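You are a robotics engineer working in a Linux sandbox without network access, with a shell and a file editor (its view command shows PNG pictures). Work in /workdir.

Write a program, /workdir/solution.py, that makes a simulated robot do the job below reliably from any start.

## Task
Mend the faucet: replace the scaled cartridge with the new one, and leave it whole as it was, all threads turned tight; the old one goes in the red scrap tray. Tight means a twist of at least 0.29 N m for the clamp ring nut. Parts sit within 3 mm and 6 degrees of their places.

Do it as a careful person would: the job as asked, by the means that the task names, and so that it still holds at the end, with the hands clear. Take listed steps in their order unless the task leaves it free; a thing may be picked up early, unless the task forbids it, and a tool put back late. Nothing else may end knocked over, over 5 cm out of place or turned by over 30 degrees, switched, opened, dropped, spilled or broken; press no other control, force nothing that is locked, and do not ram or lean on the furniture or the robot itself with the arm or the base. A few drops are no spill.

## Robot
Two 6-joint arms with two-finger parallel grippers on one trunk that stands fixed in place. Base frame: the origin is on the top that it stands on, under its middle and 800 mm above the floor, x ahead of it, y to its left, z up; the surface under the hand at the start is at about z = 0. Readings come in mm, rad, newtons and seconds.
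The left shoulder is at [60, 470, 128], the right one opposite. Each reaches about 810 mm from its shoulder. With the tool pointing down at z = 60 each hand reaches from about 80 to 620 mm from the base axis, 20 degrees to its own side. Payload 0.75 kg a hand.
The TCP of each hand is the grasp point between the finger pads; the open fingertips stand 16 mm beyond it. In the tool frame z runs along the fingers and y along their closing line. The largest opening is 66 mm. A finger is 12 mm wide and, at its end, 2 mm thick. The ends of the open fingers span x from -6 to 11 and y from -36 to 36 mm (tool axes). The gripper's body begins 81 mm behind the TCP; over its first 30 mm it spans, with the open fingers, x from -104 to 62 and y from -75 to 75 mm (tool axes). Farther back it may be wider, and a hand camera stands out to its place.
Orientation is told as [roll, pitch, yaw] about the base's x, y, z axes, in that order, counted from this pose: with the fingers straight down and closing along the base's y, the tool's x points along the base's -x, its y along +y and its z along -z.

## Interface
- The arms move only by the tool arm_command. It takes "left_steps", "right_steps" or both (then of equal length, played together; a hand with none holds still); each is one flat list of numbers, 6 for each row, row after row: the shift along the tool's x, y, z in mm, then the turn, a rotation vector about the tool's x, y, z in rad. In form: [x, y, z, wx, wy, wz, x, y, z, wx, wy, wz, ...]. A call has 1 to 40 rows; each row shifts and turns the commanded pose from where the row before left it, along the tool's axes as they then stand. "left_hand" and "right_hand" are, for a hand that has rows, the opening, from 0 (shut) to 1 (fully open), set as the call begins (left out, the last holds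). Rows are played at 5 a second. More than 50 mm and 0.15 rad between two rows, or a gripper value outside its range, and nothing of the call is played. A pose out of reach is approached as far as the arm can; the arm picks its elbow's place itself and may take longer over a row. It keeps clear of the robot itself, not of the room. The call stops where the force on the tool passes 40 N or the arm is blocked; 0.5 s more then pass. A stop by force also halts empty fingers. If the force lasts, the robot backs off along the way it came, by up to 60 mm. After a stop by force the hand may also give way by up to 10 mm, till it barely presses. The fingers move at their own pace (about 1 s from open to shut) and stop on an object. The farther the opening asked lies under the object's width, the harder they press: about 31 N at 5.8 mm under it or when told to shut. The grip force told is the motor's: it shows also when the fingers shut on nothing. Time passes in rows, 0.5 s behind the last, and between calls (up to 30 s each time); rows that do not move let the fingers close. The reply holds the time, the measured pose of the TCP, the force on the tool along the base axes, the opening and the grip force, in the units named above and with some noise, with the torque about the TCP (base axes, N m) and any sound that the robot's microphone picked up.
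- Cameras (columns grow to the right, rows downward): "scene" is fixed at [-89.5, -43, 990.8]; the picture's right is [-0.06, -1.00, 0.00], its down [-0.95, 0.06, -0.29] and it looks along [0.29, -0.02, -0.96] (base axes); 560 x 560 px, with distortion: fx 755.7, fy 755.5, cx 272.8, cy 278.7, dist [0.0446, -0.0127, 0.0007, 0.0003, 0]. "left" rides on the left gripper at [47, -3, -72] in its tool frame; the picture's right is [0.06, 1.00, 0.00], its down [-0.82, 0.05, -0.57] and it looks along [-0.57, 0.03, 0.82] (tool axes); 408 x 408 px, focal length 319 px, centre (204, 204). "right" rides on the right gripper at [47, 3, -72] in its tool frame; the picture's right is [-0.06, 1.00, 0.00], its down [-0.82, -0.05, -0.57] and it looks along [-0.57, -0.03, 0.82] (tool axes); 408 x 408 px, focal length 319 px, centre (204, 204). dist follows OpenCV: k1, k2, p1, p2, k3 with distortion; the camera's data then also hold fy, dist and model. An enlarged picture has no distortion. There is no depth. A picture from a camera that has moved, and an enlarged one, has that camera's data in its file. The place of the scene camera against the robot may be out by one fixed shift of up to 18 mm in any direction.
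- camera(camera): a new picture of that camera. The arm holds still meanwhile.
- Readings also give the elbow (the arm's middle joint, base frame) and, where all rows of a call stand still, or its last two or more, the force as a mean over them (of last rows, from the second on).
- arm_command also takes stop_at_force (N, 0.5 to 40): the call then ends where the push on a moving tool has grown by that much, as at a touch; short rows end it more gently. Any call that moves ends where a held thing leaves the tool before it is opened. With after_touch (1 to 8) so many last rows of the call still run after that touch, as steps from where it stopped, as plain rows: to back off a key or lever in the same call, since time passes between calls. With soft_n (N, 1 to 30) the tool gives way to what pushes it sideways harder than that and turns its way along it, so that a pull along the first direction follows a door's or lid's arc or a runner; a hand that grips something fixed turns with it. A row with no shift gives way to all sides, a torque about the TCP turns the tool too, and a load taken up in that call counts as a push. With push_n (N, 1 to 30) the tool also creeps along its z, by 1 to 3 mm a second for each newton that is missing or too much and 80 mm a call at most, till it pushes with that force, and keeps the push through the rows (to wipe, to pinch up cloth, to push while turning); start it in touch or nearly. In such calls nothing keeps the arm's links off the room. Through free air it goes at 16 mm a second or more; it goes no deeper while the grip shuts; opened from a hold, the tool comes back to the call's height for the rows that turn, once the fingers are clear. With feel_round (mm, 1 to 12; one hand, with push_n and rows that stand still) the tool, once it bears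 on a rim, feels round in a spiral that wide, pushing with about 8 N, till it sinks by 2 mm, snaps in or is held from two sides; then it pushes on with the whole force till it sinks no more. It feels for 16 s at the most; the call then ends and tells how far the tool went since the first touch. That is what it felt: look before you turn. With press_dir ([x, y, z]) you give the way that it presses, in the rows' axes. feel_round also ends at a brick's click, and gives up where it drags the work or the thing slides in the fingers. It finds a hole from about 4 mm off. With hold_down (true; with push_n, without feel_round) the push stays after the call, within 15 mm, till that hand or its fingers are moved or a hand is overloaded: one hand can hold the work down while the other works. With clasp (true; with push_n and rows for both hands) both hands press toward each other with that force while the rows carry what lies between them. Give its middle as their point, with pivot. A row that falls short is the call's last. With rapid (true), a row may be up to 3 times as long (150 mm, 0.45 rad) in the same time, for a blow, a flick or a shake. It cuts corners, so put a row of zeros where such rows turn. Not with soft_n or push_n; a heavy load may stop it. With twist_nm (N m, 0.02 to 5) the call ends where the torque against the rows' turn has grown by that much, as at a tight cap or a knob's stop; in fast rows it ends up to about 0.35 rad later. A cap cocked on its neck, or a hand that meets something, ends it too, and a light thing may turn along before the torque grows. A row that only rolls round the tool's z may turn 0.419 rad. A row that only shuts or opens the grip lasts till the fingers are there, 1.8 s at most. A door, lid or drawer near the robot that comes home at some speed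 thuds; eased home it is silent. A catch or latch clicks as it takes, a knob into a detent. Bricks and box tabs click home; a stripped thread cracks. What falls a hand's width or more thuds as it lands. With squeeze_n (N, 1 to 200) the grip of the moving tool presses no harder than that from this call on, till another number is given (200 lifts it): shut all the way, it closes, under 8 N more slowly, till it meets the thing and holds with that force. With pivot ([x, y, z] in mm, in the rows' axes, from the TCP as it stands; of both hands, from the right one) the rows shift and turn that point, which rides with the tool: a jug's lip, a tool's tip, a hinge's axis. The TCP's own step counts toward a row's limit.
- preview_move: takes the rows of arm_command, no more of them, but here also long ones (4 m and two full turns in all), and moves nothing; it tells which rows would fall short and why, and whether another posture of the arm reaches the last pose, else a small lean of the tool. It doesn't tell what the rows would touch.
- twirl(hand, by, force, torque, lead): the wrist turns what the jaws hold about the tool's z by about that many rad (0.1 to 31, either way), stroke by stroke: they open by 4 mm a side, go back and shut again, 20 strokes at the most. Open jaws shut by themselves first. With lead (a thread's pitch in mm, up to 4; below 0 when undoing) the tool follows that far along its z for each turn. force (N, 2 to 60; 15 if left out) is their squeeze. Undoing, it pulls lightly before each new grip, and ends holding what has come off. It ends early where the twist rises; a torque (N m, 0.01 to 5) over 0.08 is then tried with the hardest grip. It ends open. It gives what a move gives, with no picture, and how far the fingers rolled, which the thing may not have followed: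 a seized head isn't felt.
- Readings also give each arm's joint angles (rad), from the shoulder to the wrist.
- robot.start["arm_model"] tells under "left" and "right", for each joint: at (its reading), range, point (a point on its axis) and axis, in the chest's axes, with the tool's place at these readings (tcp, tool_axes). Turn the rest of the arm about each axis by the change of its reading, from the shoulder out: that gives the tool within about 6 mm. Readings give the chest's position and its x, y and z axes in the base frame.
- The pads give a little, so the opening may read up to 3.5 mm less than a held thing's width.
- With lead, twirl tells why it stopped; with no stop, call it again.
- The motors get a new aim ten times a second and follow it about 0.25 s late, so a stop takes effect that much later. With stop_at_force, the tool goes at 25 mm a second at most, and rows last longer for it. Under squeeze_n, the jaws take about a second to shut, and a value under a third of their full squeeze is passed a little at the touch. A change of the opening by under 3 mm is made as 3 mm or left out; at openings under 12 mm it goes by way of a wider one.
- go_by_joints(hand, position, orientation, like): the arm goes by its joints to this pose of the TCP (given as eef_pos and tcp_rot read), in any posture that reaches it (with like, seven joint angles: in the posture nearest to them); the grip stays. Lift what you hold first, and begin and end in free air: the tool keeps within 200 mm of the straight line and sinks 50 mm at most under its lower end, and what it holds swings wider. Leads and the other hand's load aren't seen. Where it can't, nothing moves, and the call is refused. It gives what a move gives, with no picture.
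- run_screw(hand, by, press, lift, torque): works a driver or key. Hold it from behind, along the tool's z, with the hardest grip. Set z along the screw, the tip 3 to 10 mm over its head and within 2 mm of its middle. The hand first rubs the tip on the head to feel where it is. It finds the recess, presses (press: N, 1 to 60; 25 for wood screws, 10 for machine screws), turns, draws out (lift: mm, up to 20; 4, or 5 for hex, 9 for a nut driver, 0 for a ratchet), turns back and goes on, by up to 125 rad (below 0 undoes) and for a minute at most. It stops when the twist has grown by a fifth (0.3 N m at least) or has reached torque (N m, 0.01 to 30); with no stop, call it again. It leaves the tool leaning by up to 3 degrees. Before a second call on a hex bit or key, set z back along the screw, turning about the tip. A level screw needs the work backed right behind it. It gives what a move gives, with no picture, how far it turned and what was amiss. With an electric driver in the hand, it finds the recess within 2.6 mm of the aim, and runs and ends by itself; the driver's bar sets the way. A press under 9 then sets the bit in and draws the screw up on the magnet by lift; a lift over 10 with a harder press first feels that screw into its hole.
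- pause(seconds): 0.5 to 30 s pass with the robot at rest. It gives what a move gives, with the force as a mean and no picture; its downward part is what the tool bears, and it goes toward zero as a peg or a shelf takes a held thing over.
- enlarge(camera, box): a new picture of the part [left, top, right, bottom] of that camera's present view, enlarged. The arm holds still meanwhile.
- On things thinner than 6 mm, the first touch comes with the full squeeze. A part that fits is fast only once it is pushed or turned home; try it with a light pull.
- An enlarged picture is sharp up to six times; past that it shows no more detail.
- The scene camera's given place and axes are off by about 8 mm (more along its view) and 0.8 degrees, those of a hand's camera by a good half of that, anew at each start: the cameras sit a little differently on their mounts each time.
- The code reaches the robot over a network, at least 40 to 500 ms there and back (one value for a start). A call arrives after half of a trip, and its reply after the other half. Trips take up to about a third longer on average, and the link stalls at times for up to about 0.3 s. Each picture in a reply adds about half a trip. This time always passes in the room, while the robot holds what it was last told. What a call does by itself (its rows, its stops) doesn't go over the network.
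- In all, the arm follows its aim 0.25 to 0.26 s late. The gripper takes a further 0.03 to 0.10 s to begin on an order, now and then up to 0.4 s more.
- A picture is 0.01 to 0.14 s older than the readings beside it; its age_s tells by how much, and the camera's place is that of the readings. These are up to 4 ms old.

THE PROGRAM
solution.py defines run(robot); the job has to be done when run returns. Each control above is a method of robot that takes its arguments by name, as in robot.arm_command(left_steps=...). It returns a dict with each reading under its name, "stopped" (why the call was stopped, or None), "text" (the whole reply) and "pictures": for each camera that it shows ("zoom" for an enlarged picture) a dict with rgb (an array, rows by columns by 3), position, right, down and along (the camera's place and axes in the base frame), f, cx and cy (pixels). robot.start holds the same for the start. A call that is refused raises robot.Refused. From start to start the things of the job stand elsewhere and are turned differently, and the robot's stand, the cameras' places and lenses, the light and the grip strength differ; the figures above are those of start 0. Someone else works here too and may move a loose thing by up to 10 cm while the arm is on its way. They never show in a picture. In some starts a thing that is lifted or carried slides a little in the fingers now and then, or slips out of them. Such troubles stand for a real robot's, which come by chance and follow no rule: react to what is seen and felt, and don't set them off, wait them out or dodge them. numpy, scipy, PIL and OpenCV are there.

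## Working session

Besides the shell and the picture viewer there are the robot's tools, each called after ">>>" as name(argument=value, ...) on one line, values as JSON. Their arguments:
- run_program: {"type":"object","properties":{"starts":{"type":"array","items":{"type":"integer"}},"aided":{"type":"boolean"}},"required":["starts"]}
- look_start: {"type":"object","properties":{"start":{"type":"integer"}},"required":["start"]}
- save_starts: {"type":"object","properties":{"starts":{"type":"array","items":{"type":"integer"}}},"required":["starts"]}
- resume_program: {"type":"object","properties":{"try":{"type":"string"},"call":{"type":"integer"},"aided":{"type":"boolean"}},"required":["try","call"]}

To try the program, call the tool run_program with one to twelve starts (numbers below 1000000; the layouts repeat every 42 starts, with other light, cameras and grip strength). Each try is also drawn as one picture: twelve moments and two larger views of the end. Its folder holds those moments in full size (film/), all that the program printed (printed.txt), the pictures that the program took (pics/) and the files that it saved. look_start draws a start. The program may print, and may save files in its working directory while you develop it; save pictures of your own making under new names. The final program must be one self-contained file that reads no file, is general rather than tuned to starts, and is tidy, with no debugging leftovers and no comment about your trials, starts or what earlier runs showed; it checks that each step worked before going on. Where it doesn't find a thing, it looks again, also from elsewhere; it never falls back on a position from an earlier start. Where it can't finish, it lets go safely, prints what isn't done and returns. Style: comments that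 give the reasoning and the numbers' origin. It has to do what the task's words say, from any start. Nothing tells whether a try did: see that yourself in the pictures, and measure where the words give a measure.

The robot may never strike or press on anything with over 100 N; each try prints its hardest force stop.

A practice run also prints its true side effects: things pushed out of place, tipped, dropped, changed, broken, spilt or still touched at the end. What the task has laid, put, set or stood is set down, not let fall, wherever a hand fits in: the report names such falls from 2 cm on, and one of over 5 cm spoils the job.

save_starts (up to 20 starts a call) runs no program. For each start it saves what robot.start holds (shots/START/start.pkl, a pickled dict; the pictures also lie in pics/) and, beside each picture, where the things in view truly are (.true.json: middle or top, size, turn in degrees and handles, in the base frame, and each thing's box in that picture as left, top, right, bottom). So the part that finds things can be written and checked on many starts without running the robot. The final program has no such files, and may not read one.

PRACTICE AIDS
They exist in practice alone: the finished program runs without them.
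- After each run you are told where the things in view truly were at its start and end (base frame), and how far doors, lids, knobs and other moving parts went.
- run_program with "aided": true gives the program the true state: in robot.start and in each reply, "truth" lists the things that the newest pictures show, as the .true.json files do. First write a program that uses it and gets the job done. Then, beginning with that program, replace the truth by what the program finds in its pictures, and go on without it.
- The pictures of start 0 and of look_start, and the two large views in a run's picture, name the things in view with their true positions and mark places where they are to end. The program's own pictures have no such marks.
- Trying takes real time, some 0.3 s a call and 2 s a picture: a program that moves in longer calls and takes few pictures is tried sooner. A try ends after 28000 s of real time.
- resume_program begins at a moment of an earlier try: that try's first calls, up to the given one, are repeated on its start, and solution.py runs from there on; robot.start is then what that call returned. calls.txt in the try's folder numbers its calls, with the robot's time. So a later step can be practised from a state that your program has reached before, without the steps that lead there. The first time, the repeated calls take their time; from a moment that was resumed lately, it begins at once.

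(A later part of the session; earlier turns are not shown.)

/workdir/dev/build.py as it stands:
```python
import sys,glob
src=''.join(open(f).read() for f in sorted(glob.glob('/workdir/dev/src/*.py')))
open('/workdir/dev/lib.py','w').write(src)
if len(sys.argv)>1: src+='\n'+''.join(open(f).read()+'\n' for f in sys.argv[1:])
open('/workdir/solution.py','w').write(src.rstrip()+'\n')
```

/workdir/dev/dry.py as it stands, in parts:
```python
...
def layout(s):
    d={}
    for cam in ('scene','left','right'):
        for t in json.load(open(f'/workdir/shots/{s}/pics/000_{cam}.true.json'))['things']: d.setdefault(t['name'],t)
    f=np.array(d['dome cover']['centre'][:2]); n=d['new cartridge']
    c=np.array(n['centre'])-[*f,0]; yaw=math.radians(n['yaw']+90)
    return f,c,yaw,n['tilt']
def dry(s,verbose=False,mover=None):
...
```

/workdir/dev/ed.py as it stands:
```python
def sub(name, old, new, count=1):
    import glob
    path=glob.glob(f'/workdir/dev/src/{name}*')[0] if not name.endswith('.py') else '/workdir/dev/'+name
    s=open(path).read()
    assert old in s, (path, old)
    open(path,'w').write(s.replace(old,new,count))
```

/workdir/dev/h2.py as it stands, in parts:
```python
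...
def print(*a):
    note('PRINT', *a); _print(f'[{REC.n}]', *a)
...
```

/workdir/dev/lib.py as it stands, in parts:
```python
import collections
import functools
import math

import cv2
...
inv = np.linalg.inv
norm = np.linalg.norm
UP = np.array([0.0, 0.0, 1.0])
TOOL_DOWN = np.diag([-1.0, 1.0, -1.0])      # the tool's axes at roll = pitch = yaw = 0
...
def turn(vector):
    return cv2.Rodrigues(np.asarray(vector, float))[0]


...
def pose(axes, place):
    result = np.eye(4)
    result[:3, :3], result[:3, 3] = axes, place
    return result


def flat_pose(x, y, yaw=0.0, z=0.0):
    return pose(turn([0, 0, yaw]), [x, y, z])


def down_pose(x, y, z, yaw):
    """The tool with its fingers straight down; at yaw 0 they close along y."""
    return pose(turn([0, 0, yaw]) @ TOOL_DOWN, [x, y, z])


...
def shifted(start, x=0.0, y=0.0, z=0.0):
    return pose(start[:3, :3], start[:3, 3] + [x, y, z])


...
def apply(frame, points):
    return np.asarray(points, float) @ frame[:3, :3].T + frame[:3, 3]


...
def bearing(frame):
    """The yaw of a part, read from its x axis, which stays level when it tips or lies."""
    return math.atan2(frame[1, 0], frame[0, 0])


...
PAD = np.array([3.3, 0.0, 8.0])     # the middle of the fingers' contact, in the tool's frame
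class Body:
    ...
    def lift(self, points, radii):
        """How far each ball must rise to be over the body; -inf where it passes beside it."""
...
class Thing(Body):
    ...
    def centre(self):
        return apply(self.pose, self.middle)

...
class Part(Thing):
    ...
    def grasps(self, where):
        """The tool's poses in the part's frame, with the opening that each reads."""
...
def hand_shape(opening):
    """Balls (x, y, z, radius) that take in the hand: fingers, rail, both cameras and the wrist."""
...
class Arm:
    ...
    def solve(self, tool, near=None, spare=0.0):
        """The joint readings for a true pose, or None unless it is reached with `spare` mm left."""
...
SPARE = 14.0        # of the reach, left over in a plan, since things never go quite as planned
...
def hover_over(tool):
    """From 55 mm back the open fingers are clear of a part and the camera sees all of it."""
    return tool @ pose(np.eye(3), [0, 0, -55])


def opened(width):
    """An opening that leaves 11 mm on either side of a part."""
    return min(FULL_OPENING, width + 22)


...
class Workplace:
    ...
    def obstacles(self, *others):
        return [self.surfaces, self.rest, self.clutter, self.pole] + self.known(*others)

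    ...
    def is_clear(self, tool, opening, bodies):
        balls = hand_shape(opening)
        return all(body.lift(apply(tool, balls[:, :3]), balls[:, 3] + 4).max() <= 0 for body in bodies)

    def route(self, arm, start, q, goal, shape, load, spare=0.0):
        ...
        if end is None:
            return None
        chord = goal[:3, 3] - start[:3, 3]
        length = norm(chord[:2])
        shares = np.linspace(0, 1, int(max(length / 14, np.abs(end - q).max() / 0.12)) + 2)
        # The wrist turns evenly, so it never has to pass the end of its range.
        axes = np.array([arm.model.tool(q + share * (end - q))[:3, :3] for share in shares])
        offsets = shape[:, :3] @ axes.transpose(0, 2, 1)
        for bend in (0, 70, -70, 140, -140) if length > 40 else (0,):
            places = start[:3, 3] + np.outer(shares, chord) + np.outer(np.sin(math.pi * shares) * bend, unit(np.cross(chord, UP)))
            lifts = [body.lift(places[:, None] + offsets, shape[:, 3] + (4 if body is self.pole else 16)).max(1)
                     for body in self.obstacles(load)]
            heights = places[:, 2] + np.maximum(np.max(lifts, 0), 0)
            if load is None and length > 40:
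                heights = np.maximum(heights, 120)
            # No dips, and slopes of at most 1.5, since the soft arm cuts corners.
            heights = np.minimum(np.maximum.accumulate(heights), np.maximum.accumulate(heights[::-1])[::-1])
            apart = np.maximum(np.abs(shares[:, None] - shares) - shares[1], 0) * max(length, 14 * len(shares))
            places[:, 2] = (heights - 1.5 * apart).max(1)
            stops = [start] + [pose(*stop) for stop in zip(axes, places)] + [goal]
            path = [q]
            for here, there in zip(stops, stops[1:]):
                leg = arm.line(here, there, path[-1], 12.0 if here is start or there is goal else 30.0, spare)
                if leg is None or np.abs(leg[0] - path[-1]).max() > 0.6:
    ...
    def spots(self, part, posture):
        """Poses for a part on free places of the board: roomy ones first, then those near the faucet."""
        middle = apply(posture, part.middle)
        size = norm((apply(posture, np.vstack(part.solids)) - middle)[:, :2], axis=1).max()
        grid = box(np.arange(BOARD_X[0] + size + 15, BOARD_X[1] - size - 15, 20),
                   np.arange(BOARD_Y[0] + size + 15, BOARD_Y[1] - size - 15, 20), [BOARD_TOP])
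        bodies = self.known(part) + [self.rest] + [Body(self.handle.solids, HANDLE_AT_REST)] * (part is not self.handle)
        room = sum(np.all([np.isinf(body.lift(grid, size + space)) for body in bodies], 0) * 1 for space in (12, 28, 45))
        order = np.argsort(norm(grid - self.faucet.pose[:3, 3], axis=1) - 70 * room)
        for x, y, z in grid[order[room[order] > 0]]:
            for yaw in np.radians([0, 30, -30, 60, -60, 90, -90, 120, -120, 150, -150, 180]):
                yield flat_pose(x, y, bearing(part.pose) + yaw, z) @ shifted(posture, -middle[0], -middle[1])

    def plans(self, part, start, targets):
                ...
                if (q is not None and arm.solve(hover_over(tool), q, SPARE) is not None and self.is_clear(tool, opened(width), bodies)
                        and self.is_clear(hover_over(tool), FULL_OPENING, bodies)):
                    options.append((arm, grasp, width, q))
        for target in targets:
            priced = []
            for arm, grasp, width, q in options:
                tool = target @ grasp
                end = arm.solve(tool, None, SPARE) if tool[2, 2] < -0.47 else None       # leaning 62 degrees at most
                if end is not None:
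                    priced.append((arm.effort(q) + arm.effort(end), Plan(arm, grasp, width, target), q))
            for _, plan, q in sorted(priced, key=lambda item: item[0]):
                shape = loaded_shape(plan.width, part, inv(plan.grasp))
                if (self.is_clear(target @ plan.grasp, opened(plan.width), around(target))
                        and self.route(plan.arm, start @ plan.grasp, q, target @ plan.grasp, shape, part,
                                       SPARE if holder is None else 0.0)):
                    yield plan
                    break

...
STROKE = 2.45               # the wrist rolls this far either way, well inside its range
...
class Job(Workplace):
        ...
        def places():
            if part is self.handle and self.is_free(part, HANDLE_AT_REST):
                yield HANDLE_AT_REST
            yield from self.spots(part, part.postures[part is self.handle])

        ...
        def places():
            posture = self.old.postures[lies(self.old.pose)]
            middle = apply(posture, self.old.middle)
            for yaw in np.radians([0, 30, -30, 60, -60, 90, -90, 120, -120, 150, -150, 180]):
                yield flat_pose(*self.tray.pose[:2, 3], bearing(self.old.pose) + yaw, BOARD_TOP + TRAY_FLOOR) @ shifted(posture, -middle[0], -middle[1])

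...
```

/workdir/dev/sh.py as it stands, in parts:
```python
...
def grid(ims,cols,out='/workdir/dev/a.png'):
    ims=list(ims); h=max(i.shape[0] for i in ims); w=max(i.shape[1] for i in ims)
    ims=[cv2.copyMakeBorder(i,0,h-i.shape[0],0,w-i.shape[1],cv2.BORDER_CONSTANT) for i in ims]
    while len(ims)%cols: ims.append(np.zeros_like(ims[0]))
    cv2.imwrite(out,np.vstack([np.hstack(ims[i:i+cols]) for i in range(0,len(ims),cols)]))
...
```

```bash
cd /workdir/dev; cat > t5.py <<'E'
from ed import sub
sub('55','''        for bend in (0, 70, -70, 140, -140) if length > 40 else (0,):
''','''        floors = (120, 0) if load is None and length > 40 else (0,)
        for floor, bend in itertools.product(floors, (0, 70, -70, 140, -140) if length > 40 else (0,)):
''')
sub('55','''            heights = places[:, 2] + np.maximum(np.max(lifts, 0), 0)
            if load is None and length > 40:
                heights = np.maximum(heights, 120)
''','''            heights = np.maximum(places[:, 2] + np.maximum(np.max(lifts, 0), 0), floor)
''')
sub('10','import functools\n','import functools\nimport itertools\n')
sub('55','''        order = np.argsort(norm(grid - self.faucet.pose[:3, 3], axis=1) - 70 * room)
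''','''        shoulders = apply(self.pole.pose, [arm.chain.shoulder for arm in self.arms])
        nearer = shoulders[int(norm(shoulders[1]) < norm(shoulders[0]) - 30)]       # the left side has more room
        stretch = np.maximum(norm(grid - nearer, axis=1) - 490, 0)
        order = np.argsort(norm(grid - self.faucet.pose[:3, 3], axis=1) - 70 * room + 2 * stretch)
''')
sub('55','''                if end is not None:
''','''                if end is not None and arm.solve(hover_over(tool), end, SPARE / 2) is not None:
''')
E
python3 t5.py; python3 build.py; cat > t6.py <<'E'
import dry,sys
from dry import *
J=dry(28,True)
np.set_printoptions(precision=2)
p=J.new; print(p.pose, p.centre(), J.pole.pose[:3,3])
bodies=J.obstacles(p)
for arm in J.arms:
    for g,w in p.grasps(p.pose):
        t=p.pose@g; q=arm.solve(t,None,SPARE)
        if q is None: print(arm.side,'unreach'); continue
        balls=hand_shape(opened(w))
        print(arm.side,t[:3,2],q,arm.solve(hover_over(t),q,SPARE) is not None,[int(J.is_clear(t,opened(w),[b])) for b in bodies],[int(J.is_clear(hover_over(t),66,[b])) for b in bodies])
E
python3 t6.py
```

```text
28 [200.   0.] FAIL 1 no arm can take the new cartridge where it should go 2s sim 99 
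[[  -0.33    0.     -0.95 -105.02]
 [  -0.95   -0.      0.33   38.95]
 [   0.      1.      0.     17.4 ]
 [   0.      0.      0.      1.  ]] [-140.    51.    17.4] [-200.    0.    0.]
left [ 0. -0. -1.] [1.54 0.39 1.74 0.   1.02 1.21] True [1, 1, 1, 0, 1, 1, 0, 1, 1, 0] [1, 1, 1, 0, 1, 1, 1, 1, 1, 1]
left [-0.47  0.16 -0.87] [1.33 0.57 1.53 0.45 1.36 0.83] True [1, 1, 1, 1, 0, 1, 0, 0, 0, 0] [1, 1, 1, 1, 1, 1, 0, 0, 0, 0]
left [ 0.47 -0.16 -0.87] [ 1.79  0.37  1.87 -0.66  0.95  1.86] True [1, 1, 1, 0, 1, 1, 1, 1, 1, 1] [1, 1, 1, 0, 1, 1, 1, 1, 1, 1]
left [-0.67  0.23 -0.71] [1.26 0.7  1.42 0.6  1.56 0.75] True [0, 1, 1, 1, 0, 1, 0, 0, 0, 0] [1, 1, 1, 1, 0, 1, 0, 0, 0, 0]
left [ 0.67 -0.23 -0.71] [ 1.9   0.43  1.9  -0.95  1.05  2.17] True [1, 1, 1, 0, 1, 1, 1, 1, 1, 1] [1, 1, 1, 0, 1, 1, 1, 1, 1, 1]
left [-0.77  0.27 -0.57] [1.22 0.79 1.35 0.7  1.69 0.72] True [0, 1, 1, 1, 0, 1, 0, 0, 0, 0] [1, 1, 1, 1, 0, 1, 0, 0, 0, 0]
left [ 0.77 -0.27 -0.57] [ 1.96  0.5   1.91 -1.1   1.16  2.33] True [1, 1, 1, 0, 1, 1, 1, 1, 1, 1] [1, 1, 1, 0, 1, 1, 1, 1, 1, 1]
left [ 0. -0. -1.] [ 1.56  0.38  1.75 -0.    1.01 -1.92] True [1, 1, 1, 0, 1, 1, 1, 1, 1, 1] [1, 1, 1, 0, 1, 1, 1, 1, 1, 1]
left [ 0.47 -0.16 -0.87] [ 1.8   0.38  1.88 -0.66  0.95 -1.26] True [1, 1, 1, 0, 1, 1, 1, 1, 1, 1] [1, 1, 1, 0, 1, 1, 1, 1, 1, 1]
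left [-0.47  0.16 -0.87] [ 1.34  0.56  1.55  0.45  1.36 -2.3 ] True [1, 1, 1, 1, 1, 1, 1, 1, 0, 1] [1, 1, 1, 1, 1, 1, 0, 0, 0, 0]
left [ 0.67 -0.23 -0.71] [ 1.91  0.45  1.91 -0.95  1.05 -0.96] True [1, 1, 1, 0, 1, 1, 1, 1, 1, 1] [1, 1, 1, 0, 1, 1, 1, 1, 1, 1]
left [-0.67  0.23 -0.71] [ 1.27  0.68  1.44  0.61  1.56 -2.38] True [1, 1, 1, 1, 0, 1, 0, 0, 0, 0] [1, 1, 1, 1, 0, 1, 0, 0, 0, 0]
left [ 0.77 -0.27 -0.57] [ 1.97  0.52  1.91 -1.1   1.16 -0.8 ] True [0, 1, 1, 0, 1, 1, 1, 1, 1, 1] [1, 1, 1, 0, 1, 1, 1, 1, 1, 1]
left [-0.77  0.27 -0.57] [ 1.23  0.78  1.36  0.7   1.69 -2.41] True [1, 1, 1, 1, 0, 1, 0, 0, 0, 0] [1, 1, 1, 1, 0, 1, 0, 0, 0, 0]
right [ 0. -0. -1.] [1.55 0.67 1.24 0.   1.23 1.88] True [1, 1, 1, 0, 1, 1, 0, 1, 1, 0] [1, 1, 1, 0, 1, 1, 1, 1, 1, 1]
right [-0.47  0.16 -0.87] [1.35 0.65 1.4  0.59 1.11 1.41] True [1, 1, 1, 1, 0, 1, 0, 0, 0, 0] [1, 1, 1, 1, 1, 1, 0, 0, 0, 0]
right [ 0.47 -0.16 -0.87] [ 1.73  0.87  0.96 -0.46  1.57  2.12] True [1, 1, 1, 0, 1, 1, 1, 1, 1, 1] [1, 1, 1, 0, 1, 1, 1, 1, 1, 1]
right [-0.67  0.23 -0.71] [1.26 0.69 1.43 0.87 1.18 1.17] True [0, 1, 1, 1, 0, 1, 0, 0, 0, 0] [1, 1, 1, 1, 0, 1, 0, 0, 0, 0]
right [ 0.67 -0.23 -0.71] [ 1.79  1.02  0.78 -0.66  1.77  2.13] False [1, 1, 1, 0, 1, 1, 1, 1, 1, 1] [1, 1, 1, 0, 1, 1, 1, 1, 1, 1]
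right [-0.77  0.27 -0.57] [1.21 0.75 1.44 1.04 1.25 1.03] True [0, 1, 1, 1, 0, 1, 0, 0, 0, 0] [1, 1, 1, 1, 0, 1, 0, 0, 0, 0]
right unreach
right [ 0. -0. -1.] [ 1.56  0.68  1.22 -0.    1.24 -1.25] True [1, 1, 1, 0, 1, 1, 1, 1, 1, 1] [1, 1, 1, 0, 1, 1, 1, 1, 1, 1]
right [ 0.47 -0.16 -0.87] [ 1.73  0.88  0.94 -0.46  1.58 -1.02] True [1, 1, 1, 0, 1, 1, 1, 1, 1, 1] [1, 1, 1, 0, 1, 1, 1, 1, 1, 1]
right [-0.47  0.16 -0.87] [ 1.36  0.64  1.39  0.58  1.12 -1.72] True [1, 1, 1, 1, 1, 1, 1, 1, 0, 1] [1, 1, 1, 1, 1, 1, 0, 0, 0, 0]
right [ 0.67 -0.23 -0.71] [ 1.8   1.04  0.76 -0.66  1.78 -1.01] False [1, 1, 1, 0, 1, 1, 1, 1, 1, 1] [1, 1, 1, 0, 1, 1, 1, 1, 1, 1]
right [-0.67  0.23 -0.71] [ 1.27  0.69  1.43  0.87  1.18 -1.96] True [1, 1, 1, 1, 0, 1, 0, 0, 0, 0] [1, 1, 1, 1, 0, 1, 0, 0, 0, 0]
right unreach
right [-0.77  0.27 -0.57] [ 1.22  0.74  1.44  1.04  1.25 -2.09] True [1, 1, 1, 1, 0, 1, 0, 0, 0, 0] [1, 1, 1, 1, 0, 1, 0, 0, 0, 0]
```

>>> look_start(start=28)

```text
clock: 0.0
left_eef_pos: [284.0, 49.3, 267.6]
left_tcp_rot: [0.021, 0.011, -0.007]
left_contact_force: [1.4, -0.2, 0.7]
left_moment: [0.0, -0.03, 0.01]
left_width: 65.9
left_finger_force: 0.0
left_joint angles: [1.08, 0.527, 0.0, 0.668, 0.002, 1.97, 1.073]
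left_elbow: [155.1, 292.2, 357.1]
right_eef_pos: [305.8, -177.4, 269.3]
right_tcp_rot: [-0.014, 0.014, 0.004]
right_contact_force: [-0.4, -0.6, -0.7]
right_moment: [0.0, 0.02, 0.01]
right_width: 65.9
right_finger_force: 0.0
right_joint angles: [0.871, 0.103, 0.0, 1.304, 0.002, 1.756, 0.867]
right_elbow: [118.1, -401.0, 420.1]
chest position: [0.1, -0.0, 127.9]
chest axes: [[1.0, 0.0, 0.0], [0.0, 1.0, 0.0], [0.0, 0.0, 1.0]]
pictures: runs/028_start28/pics/000_scene.png, runs/028_start28/pics/000_right.png, runs/028_start28/pics/000_left.png
```

View /workdir/runs/028_start28/pics/000_scene.png

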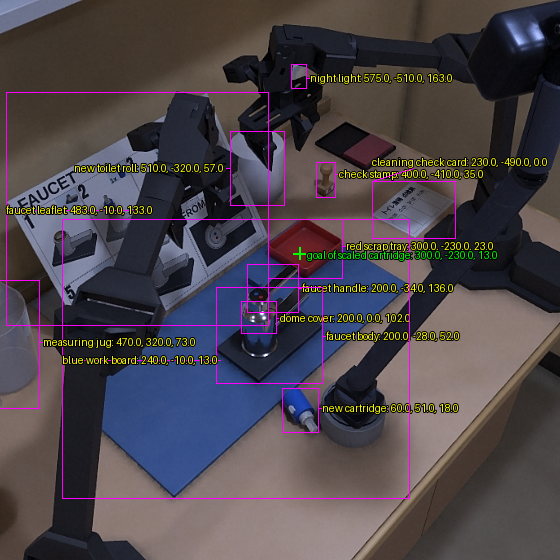

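```bash
cd /workdir/dev; cat > t7.py <<'E'
import dry
from dry import *
for s in range(42):
    f,c,yaw,tilt=layout(s); print(s,f,c,round(math.degrees(yaw)),tilt, 'base',c[:2]+f)
E
python3 t7.py
```

```text
0 [200.   0.] [-156.   85.   17.] 183 90 base [44. 85.]
1 [200.  50.] [-46. 237.  46.] 110 0 base [154. 287.]
2 [200.  50.] [ 38. 232.  46.] 199 0 base [238. 282.]
3 [200.  50.] [ 78. 173.  46.] 180 0 base [278. 223.]
4 [200.   0.] [-63. 108.  46.] 198 0 base [137. 108.]
5 [250.   0.] [-20. 191.  46.] -16 0 base [230. 191.]
6 [250.   0.] [-26. 230.  46.] -85 0 base [224. 230.]
7 [250.   0.] [ 14. 160.  46.] 109 0 base [264. 160.]
8 [200.  50.] [-21. 118.  46.] 139 0 base [179. 168.]
9 [250.  50.] [-91. 161.  46.] -77 0 base [159. 211.]
10 [200.  50.] [49. 94. 46.] 195 0 base [249. 144.]
11 [250. 100.] [90. 66. 46.] 229 0 base [340. 166.]
12 [200.  50.] [ 25. 207.  46.] 182 0 base [225. 257.]
13 [200.  50.] [ -7. 120.  46.] -37 0 base [193. 170.]
14 [200.  50.] [92. 81. 46.] 115 0 base [292. 131.]
15 [250. 100.] [-86. 232.  46.] 52 0 base [164. 332.]
16 [250.   0.] [-41. 204.  46.] -3 0 base [209. 204.]
17 [250. 100.] [-24.  99.  46.] 81 0 base [226. 199.]
18 [200.  50.] [ 41. 147.  46.] 148 0 base [241. 197.]
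19 [200.  50.] [-72. 242.  46.] -5 0 base [128. 292.]
20 [250.  50.] [-69. 233.  46.] 123 0 base [181. 283.]
21 [200.  50.] [ 86. -17.  46.] -12 0 base [286.  33.]
22 [200.  50.] [-29. 205.  46.] 225 0 base [171. 255.]
23 [200.   0.] [ 73. 184.  46.] 167 0 base [273. 184.]
24 [200.  50.] [-81. 141.  46.] 72 0 base [119. 191.]
25 [200.   0.] [-45. 200.  46.] 215 0 base [155. 200.]
26 [250. 100.] [90. 19. 46.] 258 0 base [340. 119.]
27 [250.  50.] [ 27. 137.  46.] 56 0 base [277. 187.]
28 [200.   0.] [-140.   51.   18.] 161 90 base [60. 51.]
29 [250.  50.] [-156.   28.   17.] 0 90 base [94. 78.]
30 [250. -50.] [13. 95. 46.] 77 0 base [263.  45.]
31 [250. 100.] [ 15. 120.  46.] 186 0 base [265. 220.]
32 [200.  50.] [-74. 206.  46.] -73 0 base [126. 256.]
33 [200. -50.] [-144.  105.   16.] 165 90 base [56. 55.]
34 [250. -50.] [  3. 194.  46.] -69 0 base [253. 144.]
35 [200.   0.] [88. 38. 46.] 203 0 base [288.  38.]
36 [250.  50.] [ 29. 201.  46.] 50 0 base [279. 251.]
37 [200.  50.] [-31. 117.  46.] -75 0 base [169. 167.]
38 [250. 100.] [  4. 240.  46.] 137 0 base [254. 340.]
39 [200.  50.] [-64. 113.  46.] 78 0 base [136. 163.]
40 [250. -50.] [  7. 122.  46.] 114 0 base [257.  72.]
41 [250.   0.] [ 51. 211.  46.] -8 0 base [301. 211.]
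```

```bash
cd /workdir/dev; cat > t5.py <<'E'
from ed import sub
sub('35','(0, 30, -30, 45, -45, 55, -55)','(0, 15, -15, 22, -22, 30, -30, 45, -45, 55, -55)')
E
python3 t5.py; python3 build.py; (python3 dry.py 28 29 0 30 21 $(seq 1 17) > o1.txt &  python3 dry.py 33 34 40 18 19 20 $(seq 22 27) 31 32 35 36 37 38 39 41 > o2.txt; wait); cat o1.txt o2.txt | sort -n | cut -c1-330
```

```text
0 [200.   0.] ok 9s sim 678 new:l-0/-0[ 38. 158.]L new:l45/45[ -3. 132.] handle:r-0/-0[110. -30.] dome:l-0/-0[128.  83.] clamp:l-0/-0[ 84. 179.] scaled:r-0/-0[ 100. -230.] new:l-0/-0[0. 0.] clamp:l-0/-0[0. 0.] clamp:l-0/-0[0. 0.] dome:l-0/-0[0. 0.] handle:r-0/-0[0. 0.]
1 [200.  50.] ok 6s sim 597 handle:l-0/-0[110. -30.] dome:l-0/-0[128.  63.] clamp:l-0/-0[  4. 139.] scaled:r12/12[ 100. -230.] new:l-0/-0[0. 0.] clamp:l-0/-0[0. 0.] clamp:l-0/-0[0. 0.] dome:l-0/-0[0. 0.] handle:l-0/-0[0. 0.]
2 [200.  50.] ok 7s sim 607 handle:l-0/-0[110. -30.] dome:l-0/-0[128.  63.] clamp:l-0/-0[  4. 139.] scaled:r12/12[ 100. -230.] new:l-0/-0[0. 0.] clamp:l-0/-0[0. 0.] clamp:l-0/-0[0. 0.] dome:l-0/-0[0. 0.] handle:l-0/-0[0. 0.]
3 [200.  50.] ok 7s sim 606 handle:l-0/-0[110. -30.] dome:l-0/-0[128.  63.] clamp:l-0/-0[-16. 139.] scaled:r12/12[ 100. -230.] new:l-0/-0[0. 0.] clamp:l-0/-0[0. 0.] clamp:l-0/-0[0. 0.] dome:l-0/-0[0. 0.] handle:l-0/-0[0. 0.]
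4 [200.   0.] ok 7s sim 629 handle:r-0/-0[110. -30.] dome:l-0/-0[ 28. 143.] clamp:l-0/-0[124.  79.] scaled:r-0/-0[ 100. -230.] new:l-0/-0[0. 0.] clamp:l-0/-0[0. 0.] clamp:l-0/-0[0. 0.] dome:l-0/-0[0. 0.] handle:r-0/-0[0. 0.]
5 [250.   0.] ok 7s sim 618 handle:r-0/-0[110. -30.] dome:l-0/-0[ 68. 143.] clamp:l-0/-0[-16. 119.] scaled:r-0/-0[ 100. -230.] new:l-0/-0[0. 0.] clamp:l-0/-0[0. 0.] clamp:l-0/-0[0. 0.] dome:l-0/-0[0. 0.] handle:r-0/-0[0. 0.]
6 [250.   0.] ok 8s sim 620 handle:r-0/-0[110. -30.] dome:l-0/-0[  8. 143.] clamp:l-0/-0[124. 119.] scaled:r-0/-0[ 100. -230.] new:l-0/-0[0. 0.] clamp:l-0/-0[0. 0.] clamp:l-0/-0[0. 0.] dome:l-0/-0[0. 0.] handle:r-0/-0[0. 0.]
7 [250.   0.] ok 7s sim 623 handle:r-0/-0[110. -30.] dome:l-0/-0[128. 123.] clamp:l-0/-0[-56. 119.] scaled:r-0/-0[ 100. -230.] new:l-0/-0[0. 0.] clamp:l-0/-0[0. 0.] clamp:l-0/-0[0. 0.] dome:l-0/-0[0. 0.] handle:r-0/-0[0. 0.]
8 [200.  50.] ok 7s sim 606 handle:l-0/-0[110. -30.] dome:l-0/-0[128.  63.] clamp:l-0/-0[ 64. 139.] scaled:r12/12[ 100. -230.] new:l-0/-0[0. 0.] clamp:l-0/-0[0. 0.] clamp:l-0/-0[0. 0.] dome:l-0/-0[0. 0.] handle:l-0/-0[0. 0.]
9 [250.  50.] ok 7s sim 595 handle:l-0/-0[110. -30.] dome:l-0/-0[  8. 143.] clamp:l-0/-0[124.  59.] scaled:r12/12[ 100. -230.] new:l-0/-0[0. 0.] clamp:l-0/-0[0. 0.] clamp:l-0/-0[0. 0.] dome:l-0/-0[0. 0.] handle:l-0/-0[0. 0.]
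10 [200.  50.] ok 7s sim 600 handle:l-0/-0[110. -30.] dome:l-0/-0[-32. 143.] clamp:l-0/-0[124. 139.] scaled:r12/12[ 100. -230.] new:l-0/-0[0. 0.] clamp:l-0/-0[0. 0.] clamp:l-0/-0[0. 0.] dome:l-0/-0[0. 0.] handle:l-0/-0[0. 0.]
11 [250. 100.] ok 5s sim 595 handle:l-0/-0[110. -30.] dome:l-0/-0[  8. 143.] clamp:l-0/-0[104. 159.] scaled:r24/24[ 100. -230.] new:l-0/-0[0. 0.] clamp:l-0/-0[0. 0.] clamp:l-0/-0[0. 0.] dome:l-0/-0[0. 0.] handle:l-0/-0[0. 0.]
12 [200.  50.] ok 5s sim 604 handle:l-0/-0[110. -30.] dome:l-0/-0[128.  63.] clamp:l-0/-0[-56. 139.] scaled:r12/12[ 100. -230.] new:l-0/-0[0. 0.] clamp:l-0/-0[0. 0.] clamp:l-0/-0[0. 0.] dome:l-0/-0[0. 0.] handle:l-0/-0[0. 0.]
13 [200.  50.] ok 6s sim 596 handle:l-0/-0[110. -30.] dome:l-0/-0[128.  63.] clamp:l-0/-0[ 84. 159.] scaled:r12/12[ 100. -230.] new:l-0/-0[0. 0.] clamp:l-0/-0[0. 0.] clamp:l-0/-0[0. 0.] dome:l-0/-0[0. 0.] handle:l-0/-0[0. 0.]
14 [200.  50.] ok 5s sim 603 handle:l-0/-0[110. -30.] dome:l-0/-0[  8. 143.] clamp:l-0/-0[104. 179.] scaled:r12/12[ 100. -230.] new:l-0/-0[0. 0.] clamp:l-0/-0[0. 0.] clamp:l-0/-0[0. 0.] dome:l-0/-0[0. 0.] handle:l-0/-0[0. 0.]
15 [250. 100.] ok 5s sim 591 handle:l-0/-0[110. -30.] dome:l-0/-0[128.  63.] clamp:l-0/-0[  4. 139.] scaled:r24/24[ 100. -230.] new:l-0/-0[0. 0.] clamp:l-0/-0[0. 0.] clamp:l-0/-0[0. 0.] dome:l-0/-0[0. 0.] handle:l-0/-0[0. 0.]
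16 [250.   0.] ok 5s sim 619 handle:r-0/-0[110. -30.] dome:l-0/-0[ 48. 143.] clamp:l-0/-0[-36. 119.] scaled:r-0/-0[ 100. -230.] new:l-0/-0[0. 0.] clamp:l-0/-0[0. 0.] clamp:l-0/-0[0. 0.] dome:l-0/-0[0. 0.] handle:r-0/-0[0. 0.]
17 [250. 100.] ok 5s sim 591 handle:l-0/-0[110. -30.] dome:l-0/-0[128.  63.] clamp:l-0/-0[ 64. 139.] scaled:r24/24[ 100. -230.] new:l-0/-0[0. 0.] clamp:l-0/-0[0. 0.] clamp:l-0/-0[0. 0.] dome:l-0/-0[0. 0.] handle:l-0/-0[0. 0.]
18 [200.  50.] ok 6s sim 602 handle:l-0/-0[110. -30.] dome:l-0/-0[128.  63.] clamp:l-0/-0[-56. 139.] scaled:r12/12[ 100. -230.] new:l-0/-0[0. 0.] clamp:l-0/-0[0. 0.] clamp:l-0/-0[0. 0.] dome:l-0/-0[0. 0.] handle:l-0/-0[0. 0.]
19 [200.  50.] ok 5s sim 595 handle:l-0/-0[110. -30.] dome:l-0/-0[128.  63.] clamp:l-0/-0[  4. 139.] scaled:r12/12[ 100. -230.] new:l-0/-0[0. 0.] clamp:l-0/-0[0. 0.] clamp:l-0/-0[0. 0.] dome:l-0/-0[0. 0.] handle:l-0/-0[0. 0.]
20 [250.  50.] ok 6s sim 600 handle:l-0/-0[110. -30.] dome:l-0/-0[  8. 143.] clamp:l-0/-0[124.  59.] scaled:r12/12[ 100. -230.] new:l-0/-0[0. 0.] clamp:l-0/-0[0. 0.] clamp:l-0/-0[0. 0.] dome:l-0/-0[0. 0.] handle:l-0/-0[0. 0.]
21 [200.  50.] ok 6s sim 602 handle:l-0/17[ -6. 205.] dome:l-0/-0[128.  83.] clamp:l-0/-0[ 84. 179.] scaled:r12/12[ 100. -230.] new:l-0/-0[0. 0.] clamp:l-0/-0[0. 0.] clamp:l-0/-0[0. 0.] dome:l-0/-0[0. 0.] handle:l17/-0[0. 0.]
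22 [200.  50.] ok 6s sim 596 handle:l-0/-0[110. -30.] dome:l-0/-0[128.  63.] clamp:l-0/-0[ 44. 139.] scaled:r12/12[ 100. -230.] new:l-0/-0[0. 0.] clamp:l-0/-0[0. 0.] clamp:l-0/-0[0. 0.] dome:l-0/-0[0. 0.] handle:l-0/-0[0. 0.]
23 [200.   0.] ok 7s sim 631 handle:r-0/-0[110. -30.] dome:l-0/-0[-12. 143.] clamp:l-0/-0[124.  79.] scaled:r-0/-0[ 100. -230.] new:l-0/-0[0. 0.] clamp:l-0/-0[0. 0.] clamp:l-0/-0[0. 0.] dome:l-0/-0[0. 0.] handle:r-0/-0[0. 0.]
24 [200.  50.] ok 6s sim 596 handle:l-0/-0[110. -30.] dome:l-0/-0[128.  63.] clamp:l-0/-0[ 24. 139.] scaled:r12/12[ 100. -230.] new:l-0/-0[0. 0.] clamp:l-0/-0[0. 0.] clamp:l-0/-0[0. 0.] dome:l-0/-0[0. 0.] handle:l-0/-0[0. 0.]
25 [200.   0.] ok 7s sim 623 handle:r-0/-0[110. -30.] dome:l-0/-0[ 28. 143.] clamp:l-0/-0[124.  79.] scaled:r-0/-0[ 100. -230.] new:l-0/-0[0. 0.] clamp:l-0/-0[0. 0.] clamp:l-0/-0[0. 0.] dome:l-0/-0[0. 0.] handle:r-0/-0[0. 0.]
26 [250. 100.] ok 6s sim 594 handle:l-0/-0[110. -30.] dome:l-0/-0[  8. 143.] clamp:l-0/-0[124.  99.] scaled:r24/24[ 100. -230.] new:l-0/-0[0. 0.] clamp:l-0/-0[0. 0.] clamp:l-0/-0[0. 0.] dome:l-0/-0[0. 0.] handle:l-0/-0[0. 0.]
27 [250.  50.] ok 6s sim 597 handle:l-0/-0[110. -30.] dome:l-0/-0[128.  63.] clamp:l-0/-0[-56. 179.] scaled:r12/12[ 100. -230.] new:l-0/-0[0. 0.] clamp:l-0/-0[0. 0.] clamp:l-0/-0[0. 0.] dome:l-0/-0[0. 0.] handle:l-0/-0[0. 0.]
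28 [200.   0.] FAIL 1 no arm can take the new cartridge where it should go 2s sim 99 
29 [250.  50.] ok 25s sim 649 new:l-0/-0[-36. 156.]L new:l45/45[ -3. 132.] handle:l-0/-0[110. -30.] dome:l-0/-0[128.  63.] clamp:l-0/-0[ 84. 159.] scaled:r12/12[ 100. -230.] new:l-0/-0[0. 0.] clamp:l-0/-0[0. 0.] clamp:l-0/-0[0. 0.] dome:l-0/-0[0. 0.] handle:l-0/-0[0. 0.]
30 [250. -50.] FAIL 4 the right arm cannot turn the nut 3s sim 171 handle:r-0/-0[110. -30.] dome:r-0/-0[ -32. -197.] clamp:r-0/-0[124.  59.]
31 [250. 100.] ok 6s sim 604 handle:l-0/-0[110. -30.] dome:l-0/-0[128.  63.] clamp:l-0/-0[104. 159.] scaled:r24/24[ 100. -230.] new:l-0/-0[0. 0.] clamp:l-0/-0[0. 0.] clamp:l-0/-0[0. 0.] dome:l-0/-0[0. 0.] handle:l-0/-0[0. 0.]
32 [200.  50.] ok 6s sim 596 handle:l-0/-0[110. -30.] dome:l-0/-0[128.  63.] clamp:l-0/-0[  4. 139.] scaled:r12/12[ 100. -230.] new:l-0/-0[0. 0.] clamp:l-0/-0[0. 0.] clamp:l-0/-0[0. 0.] dome:l-0/-0[0. 0.] handle:l-0/-0[0. 0.]
33 [200. -50.] FAIL 4 the right arm cannot turn the nut 4s sim 228 new:r30/30[  -3. -214.]L new:r45/45[ -23. -188.] handle:r-0/-0[110. -30.] dome:r-0/-0[128.  63.] clamp:r-0/-0[-56. 139.]
34 [250. -50.] FAIL 4 the right arm cannot turn the nut 2s sim 171 handle:r-0/-0[110. -30.] dome:r-0/-0[ -32. -197.] clamp:r-0/-0[124.  59.]
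35 [200.   0.] ok 9s sim 629 handle:r-0/-0[110. -30.] dome:l-0/-0[  8. 143.] clamp:l-0/-0[124. 119.] scaled:r-0/-0[ 100. -230.] new:l-0/-0[0. 0.] clamp:l-0/-0[0. 0.] clamp:l-0/-0[0. 0.] dome:l-0/-0[0. 0.] handle:r-0/-0[0. 0.]
36 [250.  50.] ok 7s sim 595 handle:l-0/-0[110. -30.] dome:l-0/-0[128.  63.] clamp:l-0/-0[-36. 139.] scaled:r12/12[ 100. -230.] new:l-0/-0[0. 0.] clamp:l-0/-0[0. 0.] clamp:l-0/-0[0. 0.] dome:l-0/-0[0. 0.] handle:l-0/-0[0. 0.]
37 [200.  50.] ok 7s sim 596 handle:l-0/-0[110. -30.] dome:l-0/-0[128.  63.] clamp:l-0/-0[ 64. 139.] scaled:r12/12[ 100. -230.] new:l-0/-0[0. 0.] clamp:l-0/-0[0. 0.] clamp:l-0/-0[0. 0.] dome:l-0/-0[0. 0.] handle:l-0/-0[0. 0.]
38 [250. 100.] ok 7s sim 597 handle:l-0/-0[110. -30.] dome:l-0/-0[128.  63.] clamp:l-0/-0[  4. 139.] scaled:r24/24[ 100. -230.] new:l-0/-0[0. 0.] clamp:l-0/-0[0. 0.] clamp:l-0/-0[0. 0.] dome:l-0/-0[0. 0.] handle:l-0/-0[0. 0.]
39 [200.  50.] ok 6s sim 596 handle:l-0/-0[110. -30.] dome:l-0/-0[128.  63.] clamp:l-0/-0[ 24. 139.] scaled:r12/12[ 100. -230.] new:l-0/-0[0. 0.] clamp:l-0/-0[0. 0.] clamp:l-0/-0[0. 0.] dome:l-0/-0[0. 0.] handle:l-0/-0[0. 0.]
40 [250. -50.] FAIL 4 the right arm cannot turn the nut 2s sim 171 handle:r-0/-0[110. -30.] dome:r-0/-0[ -32. -197.] clamp:r-0/-0[124.  59.]
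41 [250.   0.] ok 7s sim 621 handle:r-0/-0[110. -30.] dome:l-0/-0[-32. 143.] clamp:l-0/-0[124. 119.] scaled:r-0/-0[ 100. -230.] new:l-0/-0[0. 0.] clamp:l-0/-0[0. 0.] clamp:l-0/-0[0. 0.] dome:l-0/-0[0. 0.] handle:r-0/-0[0. 0.]
```

```bash
cd /workdir/dev; cat > t6.py <<'E'
import dry,sys
from dry import *
J=dry(28,True)
np.set_printoptions(precision=2)
for a in J.arms: print(a.side, a.chain.axes[[0,5]], a.sign, a.solve(down_pose(0,0,100,0)), a.solve(down_pose(0,0,100,0.5)))
p=J.new
bodies=J.obstacles(p)
for arm in J.arms[:1]:
    for g,w in p.grasps(p.pose):
        t=p.pose@g; q=arm.solve(t,None,SPARE)
        if q is None or t[2,2]>-0.8 or t[0,2]>0.1: continue
        balls=hand_shape(opened(w))
        pts=apply(t,balls[:,:3]); 
        L=J.pole.lift(pts,balls[:,3]+4)
        print(arm.side,t[:3,2],q,[int(J.is_clear(t,opened(w),[b])) for b in bodies],[int(J.is_clear(hover_over(t),66,[b])) for b in bodies], balls[L>0].tolist())
E
python3 t6.py
```

```text
28 [200.   0.] FAIL 1 no arm can take the new cartridge where it should go 2s sim 99 
left [[ 0.    0.   -1.  ]
 [ 0.01 -0.02  1.  ]] 1 [1.28 0.5  1.28 0.   1.36 1.28] [1.28 0.5  1.28 0.   1.36 1.78]
right [[ 0.    0.    1.  ]
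 [-0.02 -0.01 -1.  ]] -1 [1.28 0.5  1.28 0.   1.36 1.28] [1.28 0.5  1.28 0.   1.36 0.78]
left [ 0. -0. -1.] [1.54 0.39 1.74 0.   1.02 1.21] [1, 1, 1, 0, 1, 1, 0, 1, 1, 0] [1, 1, 1, 0, 1, 1, 1, 1, 1, 1] [[3.0, -33.4, -12.0, 12.0], [-6.0, -36.4, -32.0, 14.0], [12.0, -36.4, -32.0, 14.0], [16.0, -39.4, -56.0, 16.0]]
left [-0.24  0.08 -0.97] [1.43 0.46 1.64 0.25 1.17 0.98] [1, 1, 1, 0, 0, 1, 0, 0, 0, 0] [1, 1, 1, 1, 1, 1, 0, 1, 1, 1] [[3.0, -33.4, -12.0, 12.0], [12.0, -36.4, -32.0, 14.0]]
left [-0.35  0.12 -0.93] [1.38 0.51 1.59 0.35 1.26 0.9 ] [1, 1, 1, 0, 0, 1, 0, 0, 0, 0] [1, 1, 1, 1, 1, 1, 0, 1, 1, 0] [[12.0, -36.4, -32.0, 14.0]]
left [-0.47  0.16 -0.87] [1.33 0.57 1.53 0.45 1.36 0.83] [1, 1, 1, 1, 0, 1, 0, 0, 0, 0] [1, 1, 1, 1, 1, 1, 0, 0, 0, 0] []
left [ 0. -0. -1.] [ 1.56  0.38  1.75 -0.    1.01 -1.92] [1, 1, 1, 0, 1, 1, 1, 1, 1, 1] [1, 1, 1, 0, 1, 1, 1, 1, 1, 1] [[3.0, 33.4, -12.0, 12.0], [-6.0, 36.4, -32.0, 14.0], [12.0, 36.4, -32.0, 14.0], [-16.0, 39.4, -56.0, 16.0], [0.0, 39.4, -72.0, 18.0]]
left [-0.24  0.08 -0.97] [ 1.44  0.45  1.65  0.25  1.17 -2.15] [1, 1, 1, 0, 1, 1, 1, 1, 1, 1] [1, 1, 1, 1, 1, 1, 1, 1, 1, 1] [[3.0, 33.4, -12.0, 12.0], [-6.0, 36.4, -32.0, 14.0], [-16.0, 39.4, -56.0, 16.0]]
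left [-0.35  0.12 -0.93] [ 1.39  0.5   1.61  0.35  1.25 -2.23] [1, 1, 1, 0, 1, 1, 1, 1, 1, 1] [1, 1, 1, 1, 1, 1, 1, 1, 1, 1] [[-6.0, 36.4, -32.0, 14.0]]
left [-0.47  0.16 -0.87] [ 1.34  0.56  1.55  0.45  1.36 -2.3 ] [1, 1, 1, 1, 1, 1, 1, 1, 0, 1] [1, 1, 1, 1, 1, 1, 0, 0, 0, 0] []
```

```bash
cd /workdir/dev; cat > t5.py <<'E'
from ed import sub
sub('35','''            base, height, width = inv(self.postures[-1][:3, :3]), 0.6 * body[:, 2].max(), np.ptp(body[:, 0])
            yaws, leans = (90, -90), (0, 15, -15, 22, -22, 30, -30, 45, -45, 55, -55)
        else:
            base, height, width, yaws, leans = np.eye(3), self.grip - PAD[2], self.width, self.yaws, self.leans
        return [(pose(base @ turn([0, 0, yaw]) @ TOOL_DOWN @ turn([0, lean, 0]), UP * height) @ pose(np.eye(3), -PAD),
                 width) for yaw in np.radians(yaws) for lean in np.radians(leans)]
''','''            base, width = inv(self.postures[-1][:3, :3]), np.ptp(body[:, 0])
            heights, yaws = body[:, 2].max() * np.array([0.6, 0.3]), (90, -90)
            leans = (0, 20, -20, 30, -30, 45, -45, 55, -55)
        else:
            base, width, heights, yaws, leans = np.eye(3), self.width, [self.grip - PAD[2]], self.yaws, self.leans
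        return [(pose(base @ turn([0, 0, yaw]) @ TOOL_DOWN @ turn([0, lean, 0]), UP * height) @ pose(np.eye(3), -PAD), width)
                for height in heights for yaw in np.radians(yaws) for lean in np.radians(leans)]
''')
sub('50','''    def tool(self):
''','''    def roll(self):
        """The last joint's angle, counted anticlockwise from above; the arms are mirror images."""
        return self.sign * self.q[5]

    def tool(self):
''')
sub('60','roll - arm.q[5]','roll - arm.roll()')
sub('60','if arm.q[5] < -STROKE','if arm.roll() < -STROKE')
E
python3 t5.py; python3 build.py; (python3 dry.py 28 29 0  > o1.txt &  python3 dry.py 33 34 40 30 > o2.txt; wait); cat o1.txt o2.txt | sort -n | cut -c1-330
```

```text
0 [200.   0.] ok 11s sim 678 new:l-0/-0[ 38. 158.]L new:l45/45[ -3. 132.] handle:r-0/-0[110. -30.] dome:l-0/-0[128.  83.] clamp:l-0/-0[ 84. 179.] scaled:r-0/-0[ 100. -230.] new:l-0/-0[0. 0.] clamp:l-0/-0[0. 0.] clamp:l-0/-0[0. 0.] dome:l-0/-0[0. 0.] handle:r-0/-0[0. 0.]
28 [200.   0.] FAIL 1 no arm can take the new cartridge where it should go 4s sim 99 
29 [250.  50.] ok 50s sim 649 new:l-0/-0[-36. 156.]L new:l45/45[ -3. 132.] handle:l-0/-0[110. -30.] dome:l-0/-0[128.  63.] clamp:l-0/-0[ 84. 159.] scaled:r12/12[ 100. -230.] new:l-0/-0[0. 0.] clamp:l-0/-0[0. 0.] clamp:l-0/-0[0. 0.] dome:l-0/-0[0. 0.] handle:l-0/-0[0. 0.]
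30 [250. -50.] ok 19s sim 631 handle:r-0/-0[110. -30.] dome:r-0/-0[ -32. -197.] clamp:r-0/-0[124.  59.] scaled:r-0/-0[ 100. -230.] new:r12/12[0. 0.] clamp:l-0/-0[-56. 119.] clamp:r-0/-0[0. 0.] clamp:r-0/-0[0. 0.] dome:r-0/-0[0. 0.] handle:r-0/-0[0. 0.]
33 [200. -50.] ok 9s sim 654 new:r20/20[  -3. -214.]L new:r45/45[ -23. -188.] handle:r-0/-0[110. -30.] dome:r-0/-0[128.  63.] clamp:r-0/-0[-56. 139.] scaled:r-0/-0[ 100. -230.] new:r-0/-0[0. 0.] clamp:r-0/-0[0. 0.] clamp:r-0/-0[0. 0.] dome:r-0/-0[0. 0.] handle:r-0/-0[0. 0.]
34 [250. -50.] ok 20s sim 623 handle:r-0/-0[110. -30.] dome:r-0/-0[ -32. -197.] clamp:r-0/-0[124.  59.] scaled:r-0/-0[ 100. -230.] new:l12/12[0. 0.] clamp:l-0/-0[-56. 119.] clamp:r-0/-0[0. 0.] clamp:r-0/-0[0. 0.] dome:r-0/-0[0. 0.] handle:r-0/-0[0. 0.]
40 [250. -50.] ok 18s sim 632 handle:r-0/-0[110. -30.] dome:r-0/-0[ -32. -197.] clamp:r-0/-0[124.  59.] scaled:r-0/-0[ 100. -230.] new:r12/12[0. 0.] clamp:l-0/-0[-56. 119.] clamp:r-0/-0[0. 0.] clamp:r-0/-0[0. 0.] dome:r-0/-0[0. 0.] handle:r-0/-0[0. 0.]
```

```bash
cd /workdir/dev; cat > t5.py <<'E'
from ed import sub
sub('55','arm.solve(hover_over(tool), end, SPARE / 2)','arm.solve(hover_over(tool), end, SPARE)')
sub('55','''        stretch = np.maximum(norm(grid - nearer, axis=1) - 490, 0)
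        order = np.argsort(norm(grid - self.faucet.pose[:3, 3], axis=1) - 70 * room + 2 * stretch)
        for x, y, z in grid[order[room[order] > 0]]:
            for yaw in np.radians([0, 30, -30, 60, -60, 90, -90, 120, -120, 150, -150, 180]):
                yield flat_pose(x, y, bearing(part.pose) + yaw, z) @ shifted(posture, -middle[0], -middle[1])
''','''        stretch = np.maximum(norm(grid - nearer, axis=1) - 490, 0)
        prices = norm(grid - self.faucet.pose[:3, 3], axis=1) - 70 * room + 3 * stretch
        prices[room == 0] = np.inf
        while np.isfinite(prices.min()):
            x, y, z = place = grid[prices.argmin()]
            prices[norm(grid - place, axis=1) < 35] = np.inf
            for yaw in TURNS:
                yield flat_pose(x, y, bearing(part.pose) + yaw, z) @ shifted(posture, -middle[0], -middle[1])
''')
sub('55','''SPARE = 14.0 ''','''TURNS = np.radians([0, 30, -30, 60, -60, 90, -90, 120, -120, 150, -150, 180])      # least first
SPARE = 14.0 ''')
sub('60','for yaw in np.radians([0, 30, -30, 60, -60, 90, -90, 120, -120, 150, -150, 180]):','for yaw in TURNS:')
E
python3 t5.py; python3 build.py; (python3 t6.py | cut -c1-260 > o1.txt &  python3 dry.py 29 34 40 30 > o2.txt; wait); cat o1.txt o2.txt | cut -c1-330
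```

```text
28 [200.   0.] FAIL 1 no arm can take the new cartridge where it should go 3s sim 99 
left [[ 0.    0.   -1.  ]
 [ 0.01 -0.02  1.  ]] 1 [1.28 0.5  1.28 0.   1.36 1.28] [1.28 0.5  1.28 0.   1.36 1.78]
right [[ 0.    0.    1.  ]
 [-0.02 -0.01 -1.  ]] -1 [1.28 0.5  1.28 0.   1.36 1.28] [1.28 0.5  1.28 0.   1.36 0.78]
left [ 0. -0. -1.] [1.54 0.39 1.74 0.   1.02 1.21] [1, 1, 1, 0, 1, 1, 0, 1, 1, 0] [1, 1, 1, 0, 1, 1, 1, 1, 1, 1] [[3.0, -33.4, -12.0, 12.0], [-6.0, -36.4, -32.0, 14.0], [12.0, -36.4, -32.0, 14.0], [16.0, -39.4, -56.0, 16.0]]
left [-0.32  0.11 -0.94] [1.39 0.5  1.61 0.32 1.23 0.92] [1, 1, 1, 0, 0, 1, 0, 0, 0, 0] [1, 1, 1, 1, 1, 1, 0, 1, 1, 0] [[12.0, -36.4, -32.0, 14.0]]
left [-0.47  0.16 -0.87] [1.33 0.57 1.53 0.45 1.36 0.83] [1, 1, 1, 1, 0, 1, 0, 0, 0, 0] [1, 1, 1, 1, 1, 1, 0, 0, 0, 0] []
left [ 0. -0. -1.] [ 1.56  0.38  1.75 -0.    1.01 -1.92] [1, 1, 1, 0, 1, 1, 1, 1, 1, 1] [1, 1, 1, 0, 1, 1, 1, 1, 1, 1] [[3.0, 33.4, -12.0, 12.0], [-6.0, 36.4, -32.0, 14.0], [12.0, 36.4, -32.0, 14.0], [-16.0, 39.4, -56.0, 16.0], [0.0, 39.4, -72.0, 18.0]]
left [-0.32  0.11 -0.94] [ 1.41  0.48  1.62  0.32  1.23 -2.21] [1, 1, 1, 0, 1, 1, 1, 1, 1, 1] [1, 1, 1, 1, 1, 1, 1, 1, 1, 1] [[-6.0, 36.4, -32.0, 14.0]]
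left [-0.47  0.16 -0.87] [ 1.34  0.56  1.55  0.45  1.36 -2.3 ] [1, 1, 1, 1, 1, 1, 1, 1, 0, 1] [1, 1, 1, 1, 1, 1, 0, 0, 0, 0] []
left [ 0. -0. -1.] [1.51 0.4  1.71 0.   1.03 1.18] [1, 1, 1, 0, 1, 1, 0, 0, 0, 0] [1, 1, 1, 1, 1, 1, 1, 1, 1, 1] [[12.0, -36.4, -32.0, 14.0]]
left [-0.32  0.11 -0.94] [1.37 0.51 1.57 0.32 1.25 0.91] [1, 1, 1, 1, 0, 1, 0, 0, 0, 0] [1, 1, 1, 1, 1, 1, 0, 1, 1, 0] []
left [-0.47  0.16 -0.87] [1.31 0.59 1.5  0.44 1.39 0.82] [1, 1, 1, 1, 0, 1, 0, 0, 0, 0] [1, 1, 1, 1, 1, 1, 0, 0, 0, 0] []
left [ 0. -0. -1.] [ 1.53  0.39  1.73 -0.    1.02 -1.95] [1, 1, 1, 0, 1, 1, 1, 1, 1, 1] [1, 1, 1, 1, 1, 1, 1, 1, 1, 1] [[-6.0, 36.4, -32.0, 14.0], [-16.0, 39.4, -56.0, 16.0]]
left [-0.32  0.11 -0.94] [ 1.38  0.5   1.59  0.32  1.25 -2.22] [1, 1, 1, 1, 1, 1, 1, 1, 1, 1] [1, 1, 1, 1, 1, 1, 0, 1, 1, 1] []
left [-0.47  0.16 -0.87] [ 1.32  0.58  1.51  0.44  1.38 -2.31] [1, 1, 1, 1, 0, 1, 0, 0, 0, 0] [1, 1, 1, 1, 1, 1, 0, 0, 0, 0] []
29 [250.  50.] ok 20s sim 649 new:l-0/-0[-36. 156.]L new:l45/45[ -3. 132.] handle:l-0/-0[110. -30.] dome:l-0/-0[128.  63.] clamp:l-0/-0[ 84. 159.] scaled:r12/12[ 100. -230.] new:l-0/-0[0. 0.] clamp:l-0/-0[0. 0.] clamp:l-0/-0[0. 0.] dome:l-0/-0[0. 0.] handle:l-0/-0[0. 0.]
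34 [250. -50.] ok 7s sim 598 handle:r-0/-0[110. -30.] dome:r-0/-0[ -32. -197.] clamp:r-0/-0[   4. -261.] scaled:r-0/-0[ 100. -230.] new:l12/12[0. 0.] clamp:r-0/-0[0. 0.] clamp:r-0/-0[0. 0.] dome:r-0/-0[0. 0.] handle:r-0/-0[0. 0.]
40 [250. -50.] ok 9s sim 587 handle:r-0/-0[110. -30.] dome:r-0/-0[ -32. -197.] clamp:r-0/-0[   4. -261.] scaled:r-0/-0[ 100. -230.] new:r12/12[0. 0.] clamp:r-0/-0[0. 0.] clamp:r-0/-0[0. 0.] dome:r-0/-0[0. 0.] handle:r-0/-0[0. 0.]
30 [250. -50.] ok 9s sim 586 handle:r-0/-0[110. -30.] dome:r-0/-0[ -32. -197.] clamp:r-0/-0[   4. -261.] scaled:r-0/-0[ 100. -230.] new:r12/12[0. 0.] clamp:r-0/-0[0. 0.] clamp:r-0/-0[0. 0.] dome:r-0/-0[0. 0.] handle:r-0/-0[0. 0.]
```

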